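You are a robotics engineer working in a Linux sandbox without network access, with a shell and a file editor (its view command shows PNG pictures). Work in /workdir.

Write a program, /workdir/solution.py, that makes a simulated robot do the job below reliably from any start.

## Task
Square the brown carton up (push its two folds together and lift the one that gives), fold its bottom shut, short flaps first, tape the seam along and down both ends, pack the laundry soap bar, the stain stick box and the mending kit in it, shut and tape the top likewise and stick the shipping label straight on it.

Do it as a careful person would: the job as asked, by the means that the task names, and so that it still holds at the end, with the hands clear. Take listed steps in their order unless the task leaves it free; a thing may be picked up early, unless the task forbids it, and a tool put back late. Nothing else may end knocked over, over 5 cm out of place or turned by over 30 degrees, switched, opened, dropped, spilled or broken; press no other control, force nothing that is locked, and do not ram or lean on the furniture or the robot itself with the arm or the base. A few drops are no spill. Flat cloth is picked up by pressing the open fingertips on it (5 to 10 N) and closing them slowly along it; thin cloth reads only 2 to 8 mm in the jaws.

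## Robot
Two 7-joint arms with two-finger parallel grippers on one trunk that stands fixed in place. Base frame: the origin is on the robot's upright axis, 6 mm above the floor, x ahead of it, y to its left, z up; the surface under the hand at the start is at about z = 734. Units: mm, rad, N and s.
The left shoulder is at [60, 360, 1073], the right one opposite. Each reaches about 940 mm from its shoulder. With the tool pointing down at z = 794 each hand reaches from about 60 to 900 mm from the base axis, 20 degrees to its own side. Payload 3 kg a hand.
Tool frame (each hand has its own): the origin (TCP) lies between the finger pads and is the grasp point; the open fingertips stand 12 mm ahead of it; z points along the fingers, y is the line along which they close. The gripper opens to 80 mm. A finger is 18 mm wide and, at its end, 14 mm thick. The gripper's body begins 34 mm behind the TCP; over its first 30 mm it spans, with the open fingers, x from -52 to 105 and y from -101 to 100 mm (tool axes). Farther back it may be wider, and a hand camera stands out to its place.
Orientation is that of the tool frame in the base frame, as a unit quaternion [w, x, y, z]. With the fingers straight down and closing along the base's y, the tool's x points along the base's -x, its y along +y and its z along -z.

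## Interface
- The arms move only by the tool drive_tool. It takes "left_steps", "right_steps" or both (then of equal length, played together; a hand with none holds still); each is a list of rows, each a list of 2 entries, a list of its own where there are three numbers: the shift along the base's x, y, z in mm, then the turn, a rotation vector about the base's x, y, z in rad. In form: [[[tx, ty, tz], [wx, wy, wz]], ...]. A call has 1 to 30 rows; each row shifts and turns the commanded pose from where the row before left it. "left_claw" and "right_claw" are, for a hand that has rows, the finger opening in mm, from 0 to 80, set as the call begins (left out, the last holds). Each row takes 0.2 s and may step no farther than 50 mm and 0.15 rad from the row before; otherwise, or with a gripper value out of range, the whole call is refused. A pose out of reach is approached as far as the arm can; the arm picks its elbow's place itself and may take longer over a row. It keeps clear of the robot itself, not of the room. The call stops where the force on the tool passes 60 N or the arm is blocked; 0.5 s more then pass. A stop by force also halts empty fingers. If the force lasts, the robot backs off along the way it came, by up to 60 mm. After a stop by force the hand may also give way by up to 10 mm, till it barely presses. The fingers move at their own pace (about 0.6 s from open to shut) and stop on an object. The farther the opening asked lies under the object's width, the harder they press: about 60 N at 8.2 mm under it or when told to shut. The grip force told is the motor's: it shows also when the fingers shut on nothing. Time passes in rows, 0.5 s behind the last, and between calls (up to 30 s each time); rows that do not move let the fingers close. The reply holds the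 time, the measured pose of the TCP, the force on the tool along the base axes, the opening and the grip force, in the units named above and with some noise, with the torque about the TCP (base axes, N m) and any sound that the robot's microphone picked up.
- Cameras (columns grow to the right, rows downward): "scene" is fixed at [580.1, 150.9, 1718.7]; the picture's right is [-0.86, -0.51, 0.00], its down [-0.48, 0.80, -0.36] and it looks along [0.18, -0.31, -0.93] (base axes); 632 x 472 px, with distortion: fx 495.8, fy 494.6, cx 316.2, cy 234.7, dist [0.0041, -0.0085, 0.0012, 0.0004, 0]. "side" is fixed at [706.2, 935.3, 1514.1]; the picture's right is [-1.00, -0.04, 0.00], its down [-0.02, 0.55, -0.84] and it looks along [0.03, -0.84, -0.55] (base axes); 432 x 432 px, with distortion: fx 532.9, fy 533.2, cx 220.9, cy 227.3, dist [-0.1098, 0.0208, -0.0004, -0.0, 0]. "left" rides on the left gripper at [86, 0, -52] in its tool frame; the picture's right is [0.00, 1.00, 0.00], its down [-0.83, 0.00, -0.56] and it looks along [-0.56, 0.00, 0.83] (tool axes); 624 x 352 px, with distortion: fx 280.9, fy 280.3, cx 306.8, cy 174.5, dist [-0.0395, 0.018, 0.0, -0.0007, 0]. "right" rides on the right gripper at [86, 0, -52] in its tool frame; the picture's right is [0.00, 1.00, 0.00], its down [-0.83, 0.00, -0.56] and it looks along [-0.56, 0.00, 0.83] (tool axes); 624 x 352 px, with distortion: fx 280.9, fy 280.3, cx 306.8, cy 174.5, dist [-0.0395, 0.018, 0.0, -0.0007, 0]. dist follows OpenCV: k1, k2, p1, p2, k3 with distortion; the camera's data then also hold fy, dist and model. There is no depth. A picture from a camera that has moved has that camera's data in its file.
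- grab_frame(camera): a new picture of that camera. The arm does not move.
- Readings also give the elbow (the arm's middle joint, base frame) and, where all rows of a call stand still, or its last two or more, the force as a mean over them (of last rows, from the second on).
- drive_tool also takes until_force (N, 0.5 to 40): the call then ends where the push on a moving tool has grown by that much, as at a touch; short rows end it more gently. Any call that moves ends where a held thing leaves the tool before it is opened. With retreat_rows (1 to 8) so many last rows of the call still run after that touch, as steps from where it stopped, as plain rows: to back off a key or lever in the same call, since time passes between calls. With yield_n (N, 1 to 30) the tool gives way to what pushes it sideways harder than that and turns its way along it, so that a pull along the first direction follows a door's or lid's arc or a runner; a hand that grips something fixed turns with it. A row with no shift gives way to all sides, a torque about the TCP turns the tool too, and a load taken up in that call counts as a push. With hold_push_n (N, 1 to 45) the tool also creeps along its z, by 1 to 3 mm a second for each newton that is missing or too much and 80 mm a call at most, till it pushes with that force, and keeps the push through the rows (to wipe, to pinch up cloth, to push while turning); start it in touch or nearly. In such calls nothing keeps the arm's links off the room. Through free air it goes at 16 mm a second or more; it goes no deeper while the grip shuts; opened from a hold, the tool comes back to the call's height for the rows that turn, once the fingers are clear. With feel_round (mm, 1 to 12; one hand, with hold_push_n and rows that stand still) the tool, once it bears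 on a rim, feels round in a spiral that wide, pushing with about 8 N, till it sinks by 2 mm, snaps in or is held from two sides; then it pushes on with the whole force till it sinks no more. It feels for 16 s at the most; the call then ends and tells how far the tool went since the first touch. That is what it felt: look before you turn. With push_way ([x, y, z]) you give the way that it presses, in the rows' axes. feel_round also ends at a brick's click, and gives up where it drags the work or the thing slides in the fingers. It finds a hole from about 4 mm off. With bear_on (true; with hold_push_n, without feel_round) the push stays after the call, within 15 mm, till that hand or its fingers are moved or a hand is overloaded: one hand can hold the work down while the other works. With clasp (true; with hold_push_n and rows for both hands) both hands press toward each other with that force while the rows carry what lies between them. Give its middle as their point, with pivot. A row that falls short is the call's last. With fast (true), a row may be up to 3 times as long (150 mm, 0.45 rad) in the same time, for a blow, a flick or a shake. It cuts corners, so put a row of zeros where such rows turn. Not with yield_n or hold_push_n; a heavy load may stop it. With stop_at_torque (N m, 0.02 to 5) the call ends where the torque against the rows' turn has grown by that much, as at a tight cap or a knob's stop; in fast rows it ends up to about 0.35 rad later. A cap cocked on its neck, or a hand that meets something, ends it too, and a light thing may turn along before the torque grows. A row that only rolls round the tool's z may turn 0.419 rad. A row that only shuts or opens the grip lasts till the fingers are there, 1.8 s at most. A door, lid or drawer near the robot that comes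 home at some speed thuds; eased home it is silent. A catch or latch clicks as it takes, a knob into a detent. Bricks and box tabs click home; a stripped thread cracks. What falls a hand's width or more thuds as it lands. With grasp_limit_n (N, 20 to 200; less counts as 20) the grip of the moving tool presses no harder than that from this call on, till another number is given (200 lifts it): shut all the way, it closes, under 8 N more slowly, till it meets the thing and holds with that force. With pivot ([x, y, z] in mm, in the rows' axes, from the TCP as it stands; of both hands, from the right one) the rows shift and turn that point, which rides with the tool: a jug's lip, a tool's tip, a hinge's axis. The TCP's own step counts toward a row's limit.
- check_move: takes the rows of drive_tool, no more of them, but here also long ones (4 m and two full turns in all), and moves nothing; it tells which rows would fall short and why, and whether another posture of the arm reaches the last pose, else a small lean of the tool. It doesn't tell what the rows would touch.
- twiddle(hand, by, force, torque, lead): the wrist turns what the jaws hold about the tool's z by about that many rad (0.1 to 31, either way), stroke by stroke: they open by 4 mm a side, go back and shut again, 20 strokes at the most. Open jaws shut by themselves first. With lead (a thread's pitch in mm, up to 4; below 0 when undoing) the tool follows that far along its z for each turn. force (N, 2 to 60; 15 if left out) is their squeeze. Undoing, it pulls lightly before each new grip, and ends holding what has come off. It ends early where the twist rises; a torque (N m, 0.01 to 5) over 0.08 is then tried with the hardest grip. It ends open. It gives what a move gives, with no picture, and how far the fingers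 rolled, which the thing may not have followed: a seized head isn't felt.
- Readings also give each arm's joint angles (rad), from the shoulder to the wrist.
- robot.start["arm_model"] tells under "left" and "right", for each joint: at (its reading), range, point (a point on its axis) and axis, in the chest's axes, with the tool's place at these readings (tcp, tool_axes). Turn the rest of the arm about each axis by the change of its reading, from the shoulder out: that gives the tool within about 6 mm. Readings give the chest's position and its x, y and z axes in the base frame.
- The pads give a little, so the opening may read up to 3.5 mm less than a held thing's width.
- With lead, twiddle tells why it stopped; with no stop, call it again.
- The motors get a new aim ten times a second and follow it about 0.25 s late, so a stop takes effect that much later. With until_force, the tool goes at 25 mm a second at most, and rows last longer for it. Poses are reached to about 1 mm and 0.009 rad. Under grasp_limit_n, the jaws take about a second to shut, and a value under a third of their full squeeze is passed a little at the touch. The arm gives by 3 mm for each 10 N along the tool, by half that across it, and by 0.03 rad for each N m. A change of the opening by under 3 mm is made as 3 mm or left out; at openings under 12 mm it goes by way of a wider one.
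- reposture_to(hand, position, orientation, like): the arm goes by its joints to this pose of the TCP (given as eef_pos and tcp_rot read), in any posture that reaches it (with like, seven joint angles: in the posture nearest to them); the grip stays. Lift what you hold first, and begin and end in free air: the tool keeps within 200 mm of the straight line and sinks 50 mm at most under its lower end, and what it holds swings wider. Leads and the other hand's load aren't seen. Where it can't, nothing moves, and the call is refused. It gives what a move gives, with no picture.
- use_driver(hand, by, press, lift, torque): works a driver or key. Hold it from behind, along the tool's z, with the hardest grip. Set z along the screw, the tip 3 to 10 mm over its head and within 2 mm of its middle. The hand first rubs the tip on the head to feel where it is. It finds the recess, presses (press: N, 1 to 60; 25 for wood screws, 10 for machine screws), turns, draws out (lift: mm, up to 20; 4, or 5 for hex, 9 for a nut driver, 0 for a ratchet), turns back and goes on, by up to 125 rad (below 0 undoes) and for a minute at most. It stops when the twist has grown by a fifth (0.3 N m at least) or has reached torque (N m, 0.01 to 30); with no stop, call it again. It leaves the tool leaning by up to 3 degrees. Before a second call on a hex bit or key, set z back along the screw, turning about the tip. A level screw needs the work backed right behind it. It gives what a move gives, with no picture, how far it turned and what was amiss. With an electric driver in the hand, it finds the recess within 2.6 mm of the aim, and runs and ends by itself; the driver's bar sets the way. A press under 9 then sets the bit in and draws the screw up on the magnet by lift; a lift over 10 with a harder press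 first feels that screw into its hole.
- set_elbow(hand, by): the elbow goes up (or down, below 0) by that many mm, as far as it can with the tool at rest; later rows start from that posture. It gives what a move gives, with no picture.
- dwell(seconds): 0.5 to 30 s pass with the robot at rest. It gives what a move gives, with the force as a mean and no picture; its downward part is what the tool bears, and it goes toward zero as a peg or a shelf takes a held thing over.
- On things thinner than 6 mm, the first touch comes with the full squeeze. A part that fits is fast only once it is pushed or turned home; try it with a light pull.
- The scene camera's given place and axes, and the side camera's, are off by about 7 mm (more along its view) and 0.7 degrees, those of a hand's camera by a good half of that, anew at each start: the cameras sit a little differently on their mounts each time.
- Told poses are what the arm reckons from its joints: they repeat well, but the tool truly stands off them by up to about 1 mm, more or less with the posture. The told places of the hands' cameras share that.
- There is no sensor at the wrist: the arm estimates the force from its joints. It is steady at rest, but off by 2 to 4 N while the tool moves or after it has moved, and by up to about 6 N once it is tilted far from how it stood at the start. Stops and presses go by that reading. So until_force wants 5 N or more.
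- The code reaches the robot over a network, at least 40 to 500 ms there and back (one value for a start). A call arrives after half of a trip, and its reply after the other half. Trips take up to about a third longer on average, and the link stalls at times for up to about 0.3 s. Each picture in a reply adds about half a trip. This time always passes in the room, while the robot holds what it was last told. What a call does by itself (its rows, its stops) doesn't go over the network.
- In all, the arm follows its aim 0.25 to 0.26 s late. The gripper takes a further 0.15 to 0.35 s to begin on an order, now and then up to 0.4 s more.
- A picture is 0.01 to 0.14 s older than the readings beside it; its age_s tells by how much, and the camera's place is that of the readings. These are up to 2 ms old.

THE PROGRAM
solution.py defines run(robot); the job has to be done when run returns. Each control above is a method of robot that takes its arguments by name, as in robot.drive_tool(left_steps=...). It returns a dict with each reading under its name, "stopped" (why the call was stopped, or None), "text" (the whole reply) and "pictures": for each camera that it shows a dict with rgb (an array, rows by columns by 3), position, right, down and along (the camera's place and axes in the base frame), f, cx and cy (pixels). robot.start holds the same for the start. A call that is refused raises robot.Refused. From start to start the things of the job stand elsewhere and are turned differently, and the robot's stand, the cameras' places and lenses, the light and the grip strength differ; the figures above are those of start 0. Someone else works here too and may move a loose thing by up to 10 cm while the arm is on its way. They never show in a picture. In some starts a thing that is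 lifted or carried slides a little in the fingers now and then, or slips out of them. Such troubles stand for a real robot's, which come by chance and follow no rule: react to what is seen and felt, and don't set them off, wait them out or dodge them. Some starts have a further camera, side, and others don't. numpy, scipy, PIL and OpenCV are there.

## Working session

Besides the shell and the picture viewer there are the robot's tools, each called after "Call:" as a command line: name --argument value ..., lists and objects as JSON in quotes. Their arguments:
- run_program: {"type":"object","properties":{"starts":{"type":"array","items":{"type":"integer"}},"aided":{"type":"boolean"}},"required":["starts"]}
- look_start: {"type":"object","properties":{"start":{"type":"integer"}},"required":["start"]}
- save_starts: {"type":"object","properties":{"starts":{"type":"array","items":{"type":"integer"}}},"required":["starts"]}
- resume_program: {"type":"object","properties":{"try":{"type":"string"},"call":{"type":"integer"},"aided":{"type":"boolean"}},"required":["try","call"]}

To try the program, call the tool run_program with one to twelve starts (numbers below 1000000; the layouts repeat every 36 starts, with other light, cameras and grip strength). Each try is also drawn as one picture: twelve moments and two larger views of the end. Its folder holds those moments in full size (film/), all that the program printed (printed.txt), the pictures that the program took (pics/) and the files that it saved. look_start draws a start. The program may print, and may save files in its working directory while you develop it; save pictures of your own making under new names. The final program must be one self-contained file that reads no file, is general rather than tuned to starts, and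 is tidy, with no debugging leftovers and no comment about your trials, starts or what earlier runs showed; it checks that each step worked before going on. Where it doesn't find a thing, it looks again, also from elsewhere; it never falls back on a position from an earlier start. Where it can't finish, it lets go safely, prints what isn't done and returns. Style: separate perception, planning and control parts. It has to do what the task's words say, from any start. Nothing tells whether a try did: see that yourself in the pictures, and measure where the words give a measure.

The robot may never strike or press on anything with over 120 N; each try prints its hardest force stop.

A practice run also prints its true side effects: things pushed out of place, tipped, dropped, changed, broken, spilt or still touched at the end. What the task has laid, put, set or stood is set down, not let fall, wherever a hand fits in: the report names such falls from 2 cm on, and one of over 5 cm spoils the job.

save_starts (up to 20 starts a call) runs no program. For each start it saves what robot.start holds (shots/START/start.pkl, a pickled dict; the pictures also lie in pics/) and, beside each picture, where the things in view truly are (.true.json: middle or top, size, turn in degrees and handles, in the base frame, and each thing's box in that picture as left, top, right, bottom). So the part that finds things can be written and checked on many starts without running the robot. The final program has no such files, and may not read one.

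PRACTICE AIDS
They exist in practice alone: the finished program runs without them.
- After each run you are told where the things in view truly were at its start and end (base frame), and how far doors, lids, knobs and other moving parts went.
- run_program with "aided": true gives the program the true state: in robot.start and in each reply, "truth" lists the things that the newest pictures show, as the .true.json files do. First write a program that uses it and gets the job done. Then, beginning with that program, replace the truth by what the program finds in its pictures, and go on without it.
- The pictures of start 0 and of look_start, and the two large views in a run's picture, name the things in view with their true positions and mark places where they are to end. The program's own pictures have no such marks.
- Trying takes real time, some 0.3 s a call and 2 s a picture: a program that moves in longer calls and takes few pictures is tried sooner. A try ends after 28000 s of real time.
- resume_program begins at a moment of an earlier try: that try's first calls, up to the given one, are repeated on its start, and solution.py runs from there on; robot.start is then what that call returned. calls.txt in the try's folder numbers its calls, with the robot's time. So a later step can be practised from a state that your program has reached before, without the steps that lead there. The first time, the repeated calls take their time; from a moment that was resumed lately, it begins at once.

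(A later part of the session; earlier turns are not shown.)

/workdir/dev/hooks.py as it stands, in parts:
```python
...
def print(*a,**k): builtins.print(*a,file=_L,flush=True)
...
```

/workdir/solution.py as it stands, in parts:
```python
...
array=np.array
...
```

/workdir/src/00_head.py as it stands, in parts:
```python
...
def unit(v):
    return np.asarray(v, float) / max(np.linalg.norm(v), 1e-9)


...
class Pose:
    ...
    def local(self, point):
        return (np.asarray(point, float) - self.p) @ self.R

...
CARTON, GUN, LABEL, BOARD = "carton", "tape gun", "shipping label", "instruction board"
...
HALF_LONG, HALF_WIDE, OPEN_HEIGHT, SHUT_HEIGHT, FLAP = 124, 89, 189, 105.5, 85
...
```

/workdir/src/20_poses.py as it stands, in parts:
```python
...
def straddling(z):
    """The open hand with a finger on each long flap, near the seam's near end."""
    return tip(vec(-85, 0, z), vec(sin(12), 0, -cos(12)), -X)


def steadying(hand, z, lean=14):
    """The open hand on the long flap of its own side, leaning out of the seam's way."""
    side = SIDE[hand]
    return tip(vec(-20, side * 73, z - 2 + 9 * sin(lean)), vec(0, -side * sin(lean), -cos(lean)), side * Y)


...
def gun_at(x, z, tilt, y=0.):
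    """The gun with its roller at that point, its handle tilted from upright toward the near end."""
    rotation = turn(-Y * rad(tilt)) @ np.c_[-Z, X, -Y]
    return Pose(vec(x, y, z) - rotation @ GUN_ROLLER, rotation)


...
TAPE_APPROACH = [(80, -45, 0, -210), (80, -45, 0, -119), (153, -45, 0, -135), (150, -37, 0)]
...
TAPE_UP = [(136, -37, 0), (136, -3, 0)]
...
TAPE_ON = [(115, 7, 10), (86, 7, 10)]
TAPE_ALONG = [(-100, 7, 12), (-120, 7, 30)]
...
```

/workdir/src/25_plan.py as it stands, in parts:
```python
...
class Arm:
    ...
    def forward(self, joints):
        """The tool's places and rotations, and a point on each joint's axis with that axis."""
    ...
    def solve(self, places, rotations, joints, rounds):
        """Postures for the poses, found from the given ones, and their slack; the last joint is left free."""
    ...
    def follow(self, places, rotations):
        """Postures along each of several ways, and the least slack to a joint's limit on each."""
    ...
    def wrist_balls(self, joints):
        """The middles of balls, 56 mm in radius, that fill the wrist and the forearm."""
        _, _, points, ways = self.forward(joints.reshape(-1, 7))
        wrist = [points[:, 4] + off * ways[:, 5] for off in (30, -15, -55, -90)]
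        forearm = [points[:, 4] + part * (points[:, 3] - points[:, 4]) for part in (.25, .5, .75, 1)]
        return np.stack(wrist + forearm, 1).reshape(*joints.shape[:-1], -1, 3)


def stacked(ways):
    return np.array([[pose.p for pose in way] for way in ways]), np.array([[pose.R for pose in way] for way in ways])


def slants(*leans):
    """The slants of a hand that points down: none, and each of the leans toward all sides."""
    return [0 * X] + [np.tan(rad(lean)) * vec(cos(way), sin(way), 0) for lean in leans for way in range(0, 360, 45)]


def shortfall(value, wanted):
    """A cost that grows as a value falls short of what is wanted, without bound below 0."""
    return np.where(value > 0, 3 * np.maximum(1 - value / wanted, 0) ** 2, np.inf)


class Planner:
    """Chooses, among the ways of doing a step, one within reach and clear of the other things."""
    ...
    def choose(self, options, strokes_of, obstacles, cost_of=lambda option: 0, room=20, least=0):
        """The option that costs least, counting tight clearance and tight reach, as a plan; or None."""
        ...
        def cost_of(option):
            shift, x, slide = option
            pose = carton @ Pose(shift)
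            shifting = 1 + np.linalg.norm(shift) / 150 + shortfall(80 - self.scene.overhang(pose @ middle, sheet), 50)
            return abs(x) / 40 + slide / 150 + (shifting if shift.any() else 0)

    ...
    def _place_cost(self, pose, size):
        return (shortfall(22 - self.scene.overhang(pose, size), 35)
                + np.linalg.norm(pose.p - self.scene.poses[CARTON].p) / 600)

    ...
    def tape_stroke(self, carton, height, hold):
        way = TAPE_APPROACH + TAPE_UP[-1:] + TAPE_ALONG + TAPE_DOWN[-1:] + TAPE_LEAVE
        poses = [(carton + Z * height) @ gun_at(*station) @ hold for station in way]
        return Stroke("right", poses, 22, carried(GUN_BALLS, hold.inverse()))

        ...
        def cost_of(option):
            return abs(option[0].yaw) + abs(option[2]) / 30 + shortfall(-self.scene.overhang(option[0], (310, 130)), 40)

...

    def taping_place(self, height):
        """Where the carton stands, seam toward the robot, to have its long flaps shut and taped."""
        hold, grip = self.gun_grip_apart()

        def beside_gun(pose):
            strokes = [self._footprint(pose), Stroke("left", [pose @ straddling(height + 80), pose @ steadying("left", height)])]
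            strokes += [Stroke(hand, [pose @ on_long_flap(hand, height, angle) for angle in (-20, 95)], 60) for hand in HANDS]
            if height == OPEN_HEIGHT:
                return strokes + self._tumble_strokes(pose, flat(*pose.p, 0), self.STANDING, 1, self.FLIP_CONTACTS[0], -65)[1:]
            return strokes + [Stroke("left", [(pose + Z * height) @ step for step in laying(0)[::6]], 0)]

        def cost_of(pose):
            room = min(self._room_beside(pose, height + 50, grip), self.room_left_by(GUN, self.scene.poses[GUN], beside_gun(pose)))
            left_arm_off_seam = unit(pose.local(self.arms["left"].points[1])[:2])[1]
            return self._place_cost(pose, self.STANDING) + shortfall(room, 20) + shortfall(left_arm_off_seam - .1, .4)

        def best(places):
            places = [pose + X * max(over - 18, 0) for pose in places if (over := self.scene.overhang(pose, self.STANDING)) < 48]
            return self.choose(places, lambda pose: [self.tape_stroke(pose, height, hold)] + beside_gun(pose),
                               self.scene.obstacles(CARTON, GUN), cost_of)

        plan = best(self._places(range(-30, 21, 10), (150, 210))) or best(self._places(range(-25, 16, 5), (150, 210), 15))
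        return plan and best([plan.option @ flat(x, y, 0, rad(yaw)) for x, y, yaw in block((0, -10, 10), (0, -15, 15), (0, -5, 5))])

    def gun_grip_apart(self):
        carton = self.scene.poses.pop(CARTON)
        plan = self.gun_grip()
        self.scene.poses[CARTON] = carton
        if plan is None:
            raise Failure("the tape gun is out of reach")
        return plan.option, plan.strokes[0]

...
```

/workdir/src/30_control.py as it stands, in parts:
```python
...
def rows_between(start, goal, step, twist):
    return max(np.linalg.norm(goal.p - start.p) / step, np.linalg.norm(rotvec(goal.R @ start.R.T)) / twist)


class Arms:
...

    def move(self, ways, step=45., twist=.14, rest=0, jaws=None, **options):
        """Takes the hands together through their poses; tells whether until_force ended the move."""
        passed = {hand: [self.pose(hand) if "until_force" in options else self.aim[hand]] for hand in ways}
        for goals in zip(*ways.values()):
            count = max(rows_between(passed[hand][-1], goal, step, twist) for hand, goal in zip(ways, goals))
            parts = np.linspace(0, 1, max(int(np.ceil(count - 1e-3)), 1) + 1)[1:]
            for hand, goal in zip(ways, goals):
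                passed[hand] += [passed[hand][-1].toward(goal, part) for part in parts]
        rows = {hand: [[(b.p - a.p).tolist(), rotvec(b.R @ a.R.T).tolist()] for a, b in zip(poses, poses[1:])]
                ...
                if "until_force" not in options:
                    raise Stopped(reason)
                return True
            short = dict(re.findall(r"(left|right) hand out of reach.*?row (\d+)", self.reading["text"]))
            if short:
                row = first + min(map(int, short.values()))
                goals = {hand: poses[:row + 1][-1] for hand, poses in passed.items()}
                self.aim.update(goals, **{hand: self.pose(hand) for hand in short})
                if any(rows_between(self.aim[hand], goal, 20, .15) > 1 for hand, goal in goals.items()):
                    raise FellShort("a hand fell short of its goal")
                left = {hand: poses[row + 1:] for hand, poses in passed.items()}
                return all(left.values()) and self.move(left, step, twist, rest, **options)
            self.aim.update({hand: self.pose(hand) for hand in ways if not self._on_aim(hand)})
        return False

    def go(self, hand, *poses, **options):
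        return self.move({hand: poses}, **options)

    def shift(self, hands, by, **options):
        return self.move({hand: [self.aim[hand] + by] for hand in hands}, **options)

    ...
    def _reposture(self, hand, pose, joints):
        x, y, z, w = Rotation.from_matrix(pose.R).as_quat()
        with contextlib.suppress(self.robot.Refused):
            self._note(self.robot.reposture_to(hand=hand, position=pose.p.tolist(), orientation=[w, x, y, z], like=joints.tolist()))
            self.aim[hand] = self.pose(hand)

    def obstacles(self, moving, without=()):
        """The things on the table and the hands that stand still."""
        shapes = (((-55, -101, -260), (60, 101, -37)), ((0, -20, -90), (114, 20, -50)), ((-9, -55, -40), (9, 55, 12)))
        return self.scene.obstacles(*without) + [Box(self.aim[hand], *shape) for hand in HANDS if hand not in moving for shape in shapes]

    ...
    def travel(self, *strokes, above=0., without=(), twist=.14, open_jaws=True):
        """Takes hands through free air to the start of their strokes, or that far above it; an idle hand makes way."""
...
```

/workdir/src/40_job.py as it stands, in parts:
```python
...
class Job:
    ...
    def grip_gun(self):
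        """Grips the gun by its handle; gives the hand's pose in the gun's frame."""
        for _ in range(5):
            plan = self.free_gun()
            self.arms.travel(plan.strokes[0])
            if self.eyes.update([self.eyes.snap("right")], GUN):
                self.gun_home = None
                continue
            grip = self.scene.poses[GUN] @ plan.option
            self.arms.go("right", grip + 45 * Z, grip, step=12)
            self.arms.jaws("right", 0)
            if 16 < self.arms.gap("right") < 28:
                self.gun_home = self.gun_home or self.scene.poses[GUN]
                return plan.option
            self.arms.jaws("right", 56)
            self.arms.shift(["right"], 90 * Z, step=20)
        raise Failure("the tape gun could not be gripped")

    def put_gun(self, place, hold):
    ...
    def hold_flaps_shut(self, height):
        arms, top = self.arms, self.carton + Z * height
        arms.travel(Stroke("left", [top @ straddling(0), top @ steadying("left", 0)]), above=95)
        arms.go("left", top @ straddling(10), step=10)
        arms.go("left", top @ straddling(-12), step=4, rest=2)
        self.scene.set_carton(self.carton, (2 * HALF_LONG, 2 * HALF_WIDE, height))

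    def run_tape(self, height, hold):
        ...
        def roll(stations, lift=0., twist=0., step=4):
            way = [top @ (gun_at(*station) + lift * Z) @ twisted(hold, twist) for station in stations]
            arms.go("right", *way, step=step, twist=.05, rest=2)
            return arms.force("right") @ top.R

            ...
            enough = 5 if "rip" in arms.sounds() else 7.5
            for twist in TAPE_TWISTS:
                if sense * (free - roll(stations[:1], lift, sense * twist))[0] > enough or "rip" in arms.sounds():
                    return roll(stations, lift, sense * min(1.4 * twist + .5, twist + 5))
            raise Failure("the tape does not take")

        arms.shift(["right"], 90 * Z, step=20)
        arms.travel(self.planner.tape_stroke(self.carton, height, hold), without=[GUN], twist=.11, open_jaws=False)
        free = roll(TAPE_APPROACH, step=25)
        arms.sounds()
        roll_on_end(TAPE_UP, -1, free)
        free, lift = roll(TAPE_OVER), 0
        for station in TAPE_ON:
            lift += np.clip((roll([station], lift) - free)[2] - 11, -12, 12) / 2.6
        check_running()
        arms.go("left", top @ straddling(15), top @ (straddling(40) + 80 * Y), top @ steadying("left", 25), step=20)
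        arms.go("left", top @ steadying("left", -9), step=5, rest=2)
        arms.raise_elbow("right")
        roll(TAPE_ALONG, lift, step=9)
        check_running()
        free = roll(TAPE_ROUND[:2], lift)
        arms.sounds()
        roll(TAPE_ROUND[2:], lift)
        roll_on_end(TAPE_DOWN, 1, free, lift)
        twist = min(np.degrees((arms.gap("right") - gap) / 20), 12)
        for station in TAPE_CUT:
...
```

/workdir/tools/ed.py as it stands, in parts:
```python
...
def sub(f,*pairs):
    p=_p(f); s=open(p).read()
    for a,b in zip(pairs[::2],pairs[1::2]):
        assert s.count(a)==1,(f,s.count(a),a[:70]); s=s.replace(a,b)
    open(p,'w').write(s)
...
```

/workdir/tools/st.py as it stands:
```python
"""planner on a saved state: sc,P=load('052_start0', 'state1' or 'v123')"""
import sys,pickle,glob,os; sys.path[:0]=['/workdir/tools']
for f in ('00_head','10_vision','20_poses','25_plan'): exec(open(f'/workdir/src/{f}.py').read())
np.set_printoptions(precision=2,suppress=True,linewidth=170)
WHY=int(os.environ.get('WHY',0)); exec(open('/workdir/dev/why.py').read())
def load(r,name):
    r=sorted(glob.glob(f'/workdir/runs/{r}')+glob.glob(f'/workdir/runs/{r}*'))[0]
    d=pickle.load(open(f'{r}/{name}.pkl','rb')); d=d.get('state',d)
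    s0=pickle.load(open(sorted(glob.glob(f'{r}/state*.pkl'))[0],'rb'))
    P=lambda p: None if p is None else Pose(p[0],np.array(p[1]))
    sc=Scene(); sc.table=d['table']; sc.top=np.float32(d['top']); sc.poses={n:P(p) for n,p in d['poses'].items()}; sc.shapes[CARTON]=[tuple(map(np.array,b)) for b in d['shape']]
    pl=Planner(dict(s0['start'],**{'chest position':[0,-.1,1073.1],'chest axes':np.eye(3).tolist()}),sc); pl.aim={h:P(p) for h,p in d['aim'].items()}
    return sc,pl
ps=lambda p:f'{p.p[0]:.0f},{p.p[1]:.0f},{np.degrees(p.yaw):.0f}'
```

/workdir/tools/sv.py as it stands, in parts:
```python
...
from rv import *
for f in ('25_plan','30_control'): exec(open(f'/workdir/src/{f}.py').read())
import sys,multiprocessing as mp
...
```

```bash
cd /workdir && cat tools/ed.py && cat > /tmp/e.py <<'EOF'
from ed import *
sub('25_plan','''        return np.stack(wrist + forearm, 1).reshape(*joints.shape[:-1], -1, 3)
''','''        return np.stack(wrist + forearm, 1).reshape(*joints.shape[:-1], -1, 3)

    def swung(self, joints, angle):
        """The postures, and their slack, with the elbow swung out till the third joint is at that angle."""
        places, rotations, _, _ = self.forward(joints)
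        for _ in range(10):
            joints, slack = self.solve(places, rotations, joints + np.outer(np.clip(angle - joints[:, 2], -.3, .3), np.eye(7)[2]), 3)
        return joints, slack

    def bulges(self, joints):
        """The middles and radii of balls round the parts that may meet the other arm: elbow, wrist and fingers."""
        tool, _, points, ways = self.forward(joints.reshape(-1, 7))
        balls = ([(points[:, 3] + off * ways[:, 3], 55) for off in (-60, 0, 60)]
                 + [(points[:, 4] - off * ways[:, 5], 50) for off in (0, 80)]
                 + [(tool + part * (points[:, 6] - tool), radius) for part, radius in ((0, 13), (1.6, 44), (2.4, 44))])
        middles, radii = zip(*balls)
        return np.stack(middles, 1).reshape(*joints.shape[:-1], -1, 3), np.array(radii)
''',
'''    def taping_place(self, height):
''','''    # The third joints' angles that keep the elbows out of the other arm's way during taping.
    ELBOWS = {"left": 1.2, "right": .4}

    def _arms_apart(self, tops, holding, ways):
        """For each place of the carton's top, the least gap between the left arm, holding it, and the right arm on its way."""
        left, right = self.arms["left"], self.arms["right"]
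        postures = left.follow(*stacked([[top @ holding] for top in tops]))[0][:, 0]
        still, still_radii = left.bulges(left.swung(postures, self.ELBOWS["left"])[0])
        moving, moving_radii = right.bulges(right.follow(*stacked(ways))[0])
        gaps = np.linalg.norm(still[:, None, :, None] - moving[:, :, None], axis=-1) - still_radii[:, None] - moving_radii
        return gaps.min((1, 2, 3))

    def _crowding(self, tops, hold, grip):
        def ways(stations):
            return [[top @ gun_at(*station) @ hold for station in stations] for top in tops]

        straddled = np.minimum(self._arms_apart(tops, straddling(0), ways(TAPE_UP + TAPE_ON[1:])),
                               self._arms_apart(tops, straddling(0), [grip.poses]))
        steadied = self._arms_apart(tops, steadying("left", 0), ways([(x, 7, 12) for x in (20, -20, -60)] + TAPE_ALONG))
        return shortfall(straddled - 15, 70) + shortfall(steadied - 20, 45)

    def taping_place(self, height):
''',
'''            left_arm_off_seam = unit(pose.local(self.arms["left"].points[1])[:2])[1]
            return self._place_cost(pose, self.STANDING) + shortfall(room, 20) + shortfall(left_arm_off_seam - .1, .4)
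''','''            return self._place_cost(pose, self.STANDING) + shortfall(room, 20)
''',
'''            return self.choose(places, lambda pose: [self.tape_stroke(pose, height, hold)] + beside_gun(pose),
                               self.scene.obstacles(CARTON, GUN), cost_of)
''','''            costs = {pose: cost for pose in places if np.isfinite(cost := cost_of(pose))}
            crowding = costs and dict(zip(costs, self._crowding([pose + Z * height for pose in costs], hold, grip)))
            return self.choose(costs, lambda pose: [self.tape_stroke(pose, height, hold)] + beside_gun(pose),
                               self.scene.obstacles(CARTON, GUN), lambda pose: costs[pose] + crowding[pose])
''')
sub('30_control','''    def obstacles(self, moving, without=()):
''','''    def swing_elbow(self, hand):
        """Swings the elbow out of the other arm's way, in steps so small that the hand stays in place."""
        pose, angle = self.aim[hand], self.planner.ELBOWS[hand]
        for part in np.arange(angle, self.joints(hand)[2] + .1, -.35)[::-1]:
            joints, slack = self.planner.arms[hand].swung(self.joints(hand)[None], part)
            if slack[0] > .15:
                self._reposture(hand, pose, joints[0])

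    def obstacles(self, moving, without=()):
''')
sub('40_job','''        arms.go("left", top @ straddling(10), step=10)
''','''        arms.swing_elbow("left")
        arms.go("left", top @ straddling(10), step=10)
''','''        free = roll(TAPE_APPROACH, step=25)
''','''        arms.swing_elbow("right")
        free = roll(TAPE_APPROACH, step=25)
''','''        arms.go("left", top @ steadying("left", -9), step=5, rest=2)
''','''        arms.swing_elbow("left")
        arms.go("left", top @ steadying("left", -9), step=5, rest=2)
''')
EOF
./py /tmp/e.py; cat > /tmp/t.py <<'EOF'
from st import *
import time
for r,s,H in (('102_start43','state9',SHUT_HEIGHT),('102_start62','state4',OPEN_HEIGHT),('093_start59','state9',SHUT_HEIGHT),('102_start67','state4',OPEN_HEIGHT),('093_start57','state4',OPEN_HEIGHT),('093_start55','state4',OPEN_HEIGHT),('093_start26','state4',OPEN_HEIGHT)):
    sc,P=load(r,s); t=time.time(); pl=P.taping_place(H); t=time.time()-t
    old=load(r,'state%d'%(int(s[5:])+1))[0].poses[CARTON]
    hold,grip=P.gun_grip_apart()
    tops=[old+Z*H,pl.option+Z*H]
    w=lambda st:[[top @ gun_at(*station) @ hold for station in st] for top in tops]
    print(r,ps(old),'->',ps(pl.option),f'{t:.0f}s',P._arms_apart(tops,straddling(0),w(TAPE_UP + TAPE_ON[1:])).round(),P._arms_apart(tops,straddling(0),[grip.poses]).round(),P._arms_apart(tops,steadying('left',0),w([(x, 7, 12) for x in (20, -20, -60)] + TAPE_ALONG)).round())
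EOF
./py /tmp/t.py
```

```text
import glob
def _p(f):
    g=glob.glob(f'/workdir/src/{f}*'); return g[0] if g and '/' not in f else '/workdir/'+f
def sub(f,*pairs):
    p=_p(f); s=open(p).read()
    for a,b in zip(pairs[::2],pairs[1::2]):
        assert s.count(a)==1,(f,s.count(a),a[:70]); s=s.replace(a,b)
    open(p,'w').write(s)
def cut(f,a,b,new):
    p=_p(f); s=open(p).read(); assert s.count(a)==1,(f,s.count(a),a)
    i=s.index(a); j=len(s) if b is None else s.index(b,i+len(a)); open(p,'w').write(s[:i]+new+s[j:])
102_start43 560,-288,10 -> 566,-291,10 8s [79. 77.] [139. 141.] [60. 60.]
102_start62 692,-53,-11 -> 689,-54,-10 7s [131. 131.] [299. 294.] [56. 58.]
093_start59 714,-114,-15 -> 714,-114,-15 6s [129. 129.] [228. 228.] [52. 52.]
102_start67 533,-256,20 -> 540,-269,15 10s [39. 44.] [93. 94.] [60. 60.]
093_start57 525,-277,21 -> 545,-221,20 9s [38. 42.] [26. 78.] [60. 60.]
093_start55 673,-82,-13 -> 682,-80,-10 7s [130. 131.] [299. 298.] [56. 60.]
093_start26 687,-55,-11 -> 687,-51,-10 8s [131. 131.] [294. 295.] [56. 58.]
```

```bash
cd /workdir && cat > /tmp/e.py <<'EOF'
from ed import *
sub('40_job','''        arms.shift(["right"], 90 * Z, step=20)
        arms.travel(self.planner.tape_stroke''','''        arms.shift(["right"], 90 * Z, step=20)
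        arms.swing_elbow("right")
        arms.travel(self.planner.tape_stroke''')
sub('30_control','''                if any(rows_between(self.aim[hand], goal, 20, .15) > 1 for hand, goal in goals.items()):
''','''                if not tries or any(rows_between(self.aim[hand], goal, 20, .15) > 1 for hand, goal in goals.items()):
''','''self.move(left, step, twist, rest, **options)''','''self.move(left, step, twist, rest, tries=tries - 1, **options)''',
'''rest=0, jaws=None, **options):''','''rest=0, jaws=None, tries=15, **options):''')
EOF
./py /tmp/e.py; for f in runs/093*/log.txt runs/102*/log.txt; do echo $f $(grep "out of reach" $f | awk '{print $3}' | sort | uniq -c | tr '\n' ' '); done; ./build last=5; cat build | head -40
```

```text
runs/093_start26/log.txt 1 roll<run_tape
runs/093_start37/log.txt 5 roll<run_tape
runs/093_start39/log.txt
runs/093_start43/log.txt
runs/093_start51/log.txt
runs/093_start52/log.txt
runs/093_start53/log.txt
runs/093_start54/log.txt
runs/093_start55/log.txt 1 roll<run_tape
runs/093_start57/log.txt
runs/093_start59/log.txt 649 roll<run_tape
runs/093_start61/log.txt
runs/102_start37/log.txt
runs/102_start43/log.txt
runs/102_start52/log.txt
runs/102_start62/log.txt
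runs/102_start63/log.txt
runs/102_start64/log.txt 1 roll<run_tape
runs/102_start65/log.txt
runs/102_start66/log.txt
runs/102_start67/log.txt
runs/102_start68/log.txt
runs/102_start69/log.txt
runs/102_start70/log.txt
#!/usr/bin/env python3
"""build [final] [last=N] [from=RUNPREFIX:STEP] [extra=file]"""
import sys,glob,pickle
a=dict(x.split('=') if '=' in x else (x,1) for x in sys.argv[1:])
s=''.join(open(f).read() for f in sorted(glob.glob('/workdir/src/*.py')))
if 'final' not in a:
    R=None
    if 'from' in a:
        r,k=a['from'].split(':'); d=glob.glob(f'/workdir/runs/{r}')+glob.glob(f'/workdir/runs/{r}*'); R=pickle.load(open(f'{d[0]}/state{k}.pkl','rb')); print('resume',d[0].split('/')[-1],'call',R['call'])
    s+=f"\n\narray=np.array\nRESUME={R!r}\nLAST={a.get('last',99)}\nWHY=0\nTRACE={open('/workdir/dev/trace.txt').read().split()!r}\n"
    s+=f"WATCH={a.get('watch')!r}\n"
    if 'extra' in a: s+=open(a['extra']).read()
    s+=open('/workdir/dev/hooks.py').read()
compile(s,'solution.py','exec'); open('/workdir/solution.py','w').write(s)
```

```bash
cd /workdir && ./build && cp -r src bak/src_103
```

```text
(no output)
```

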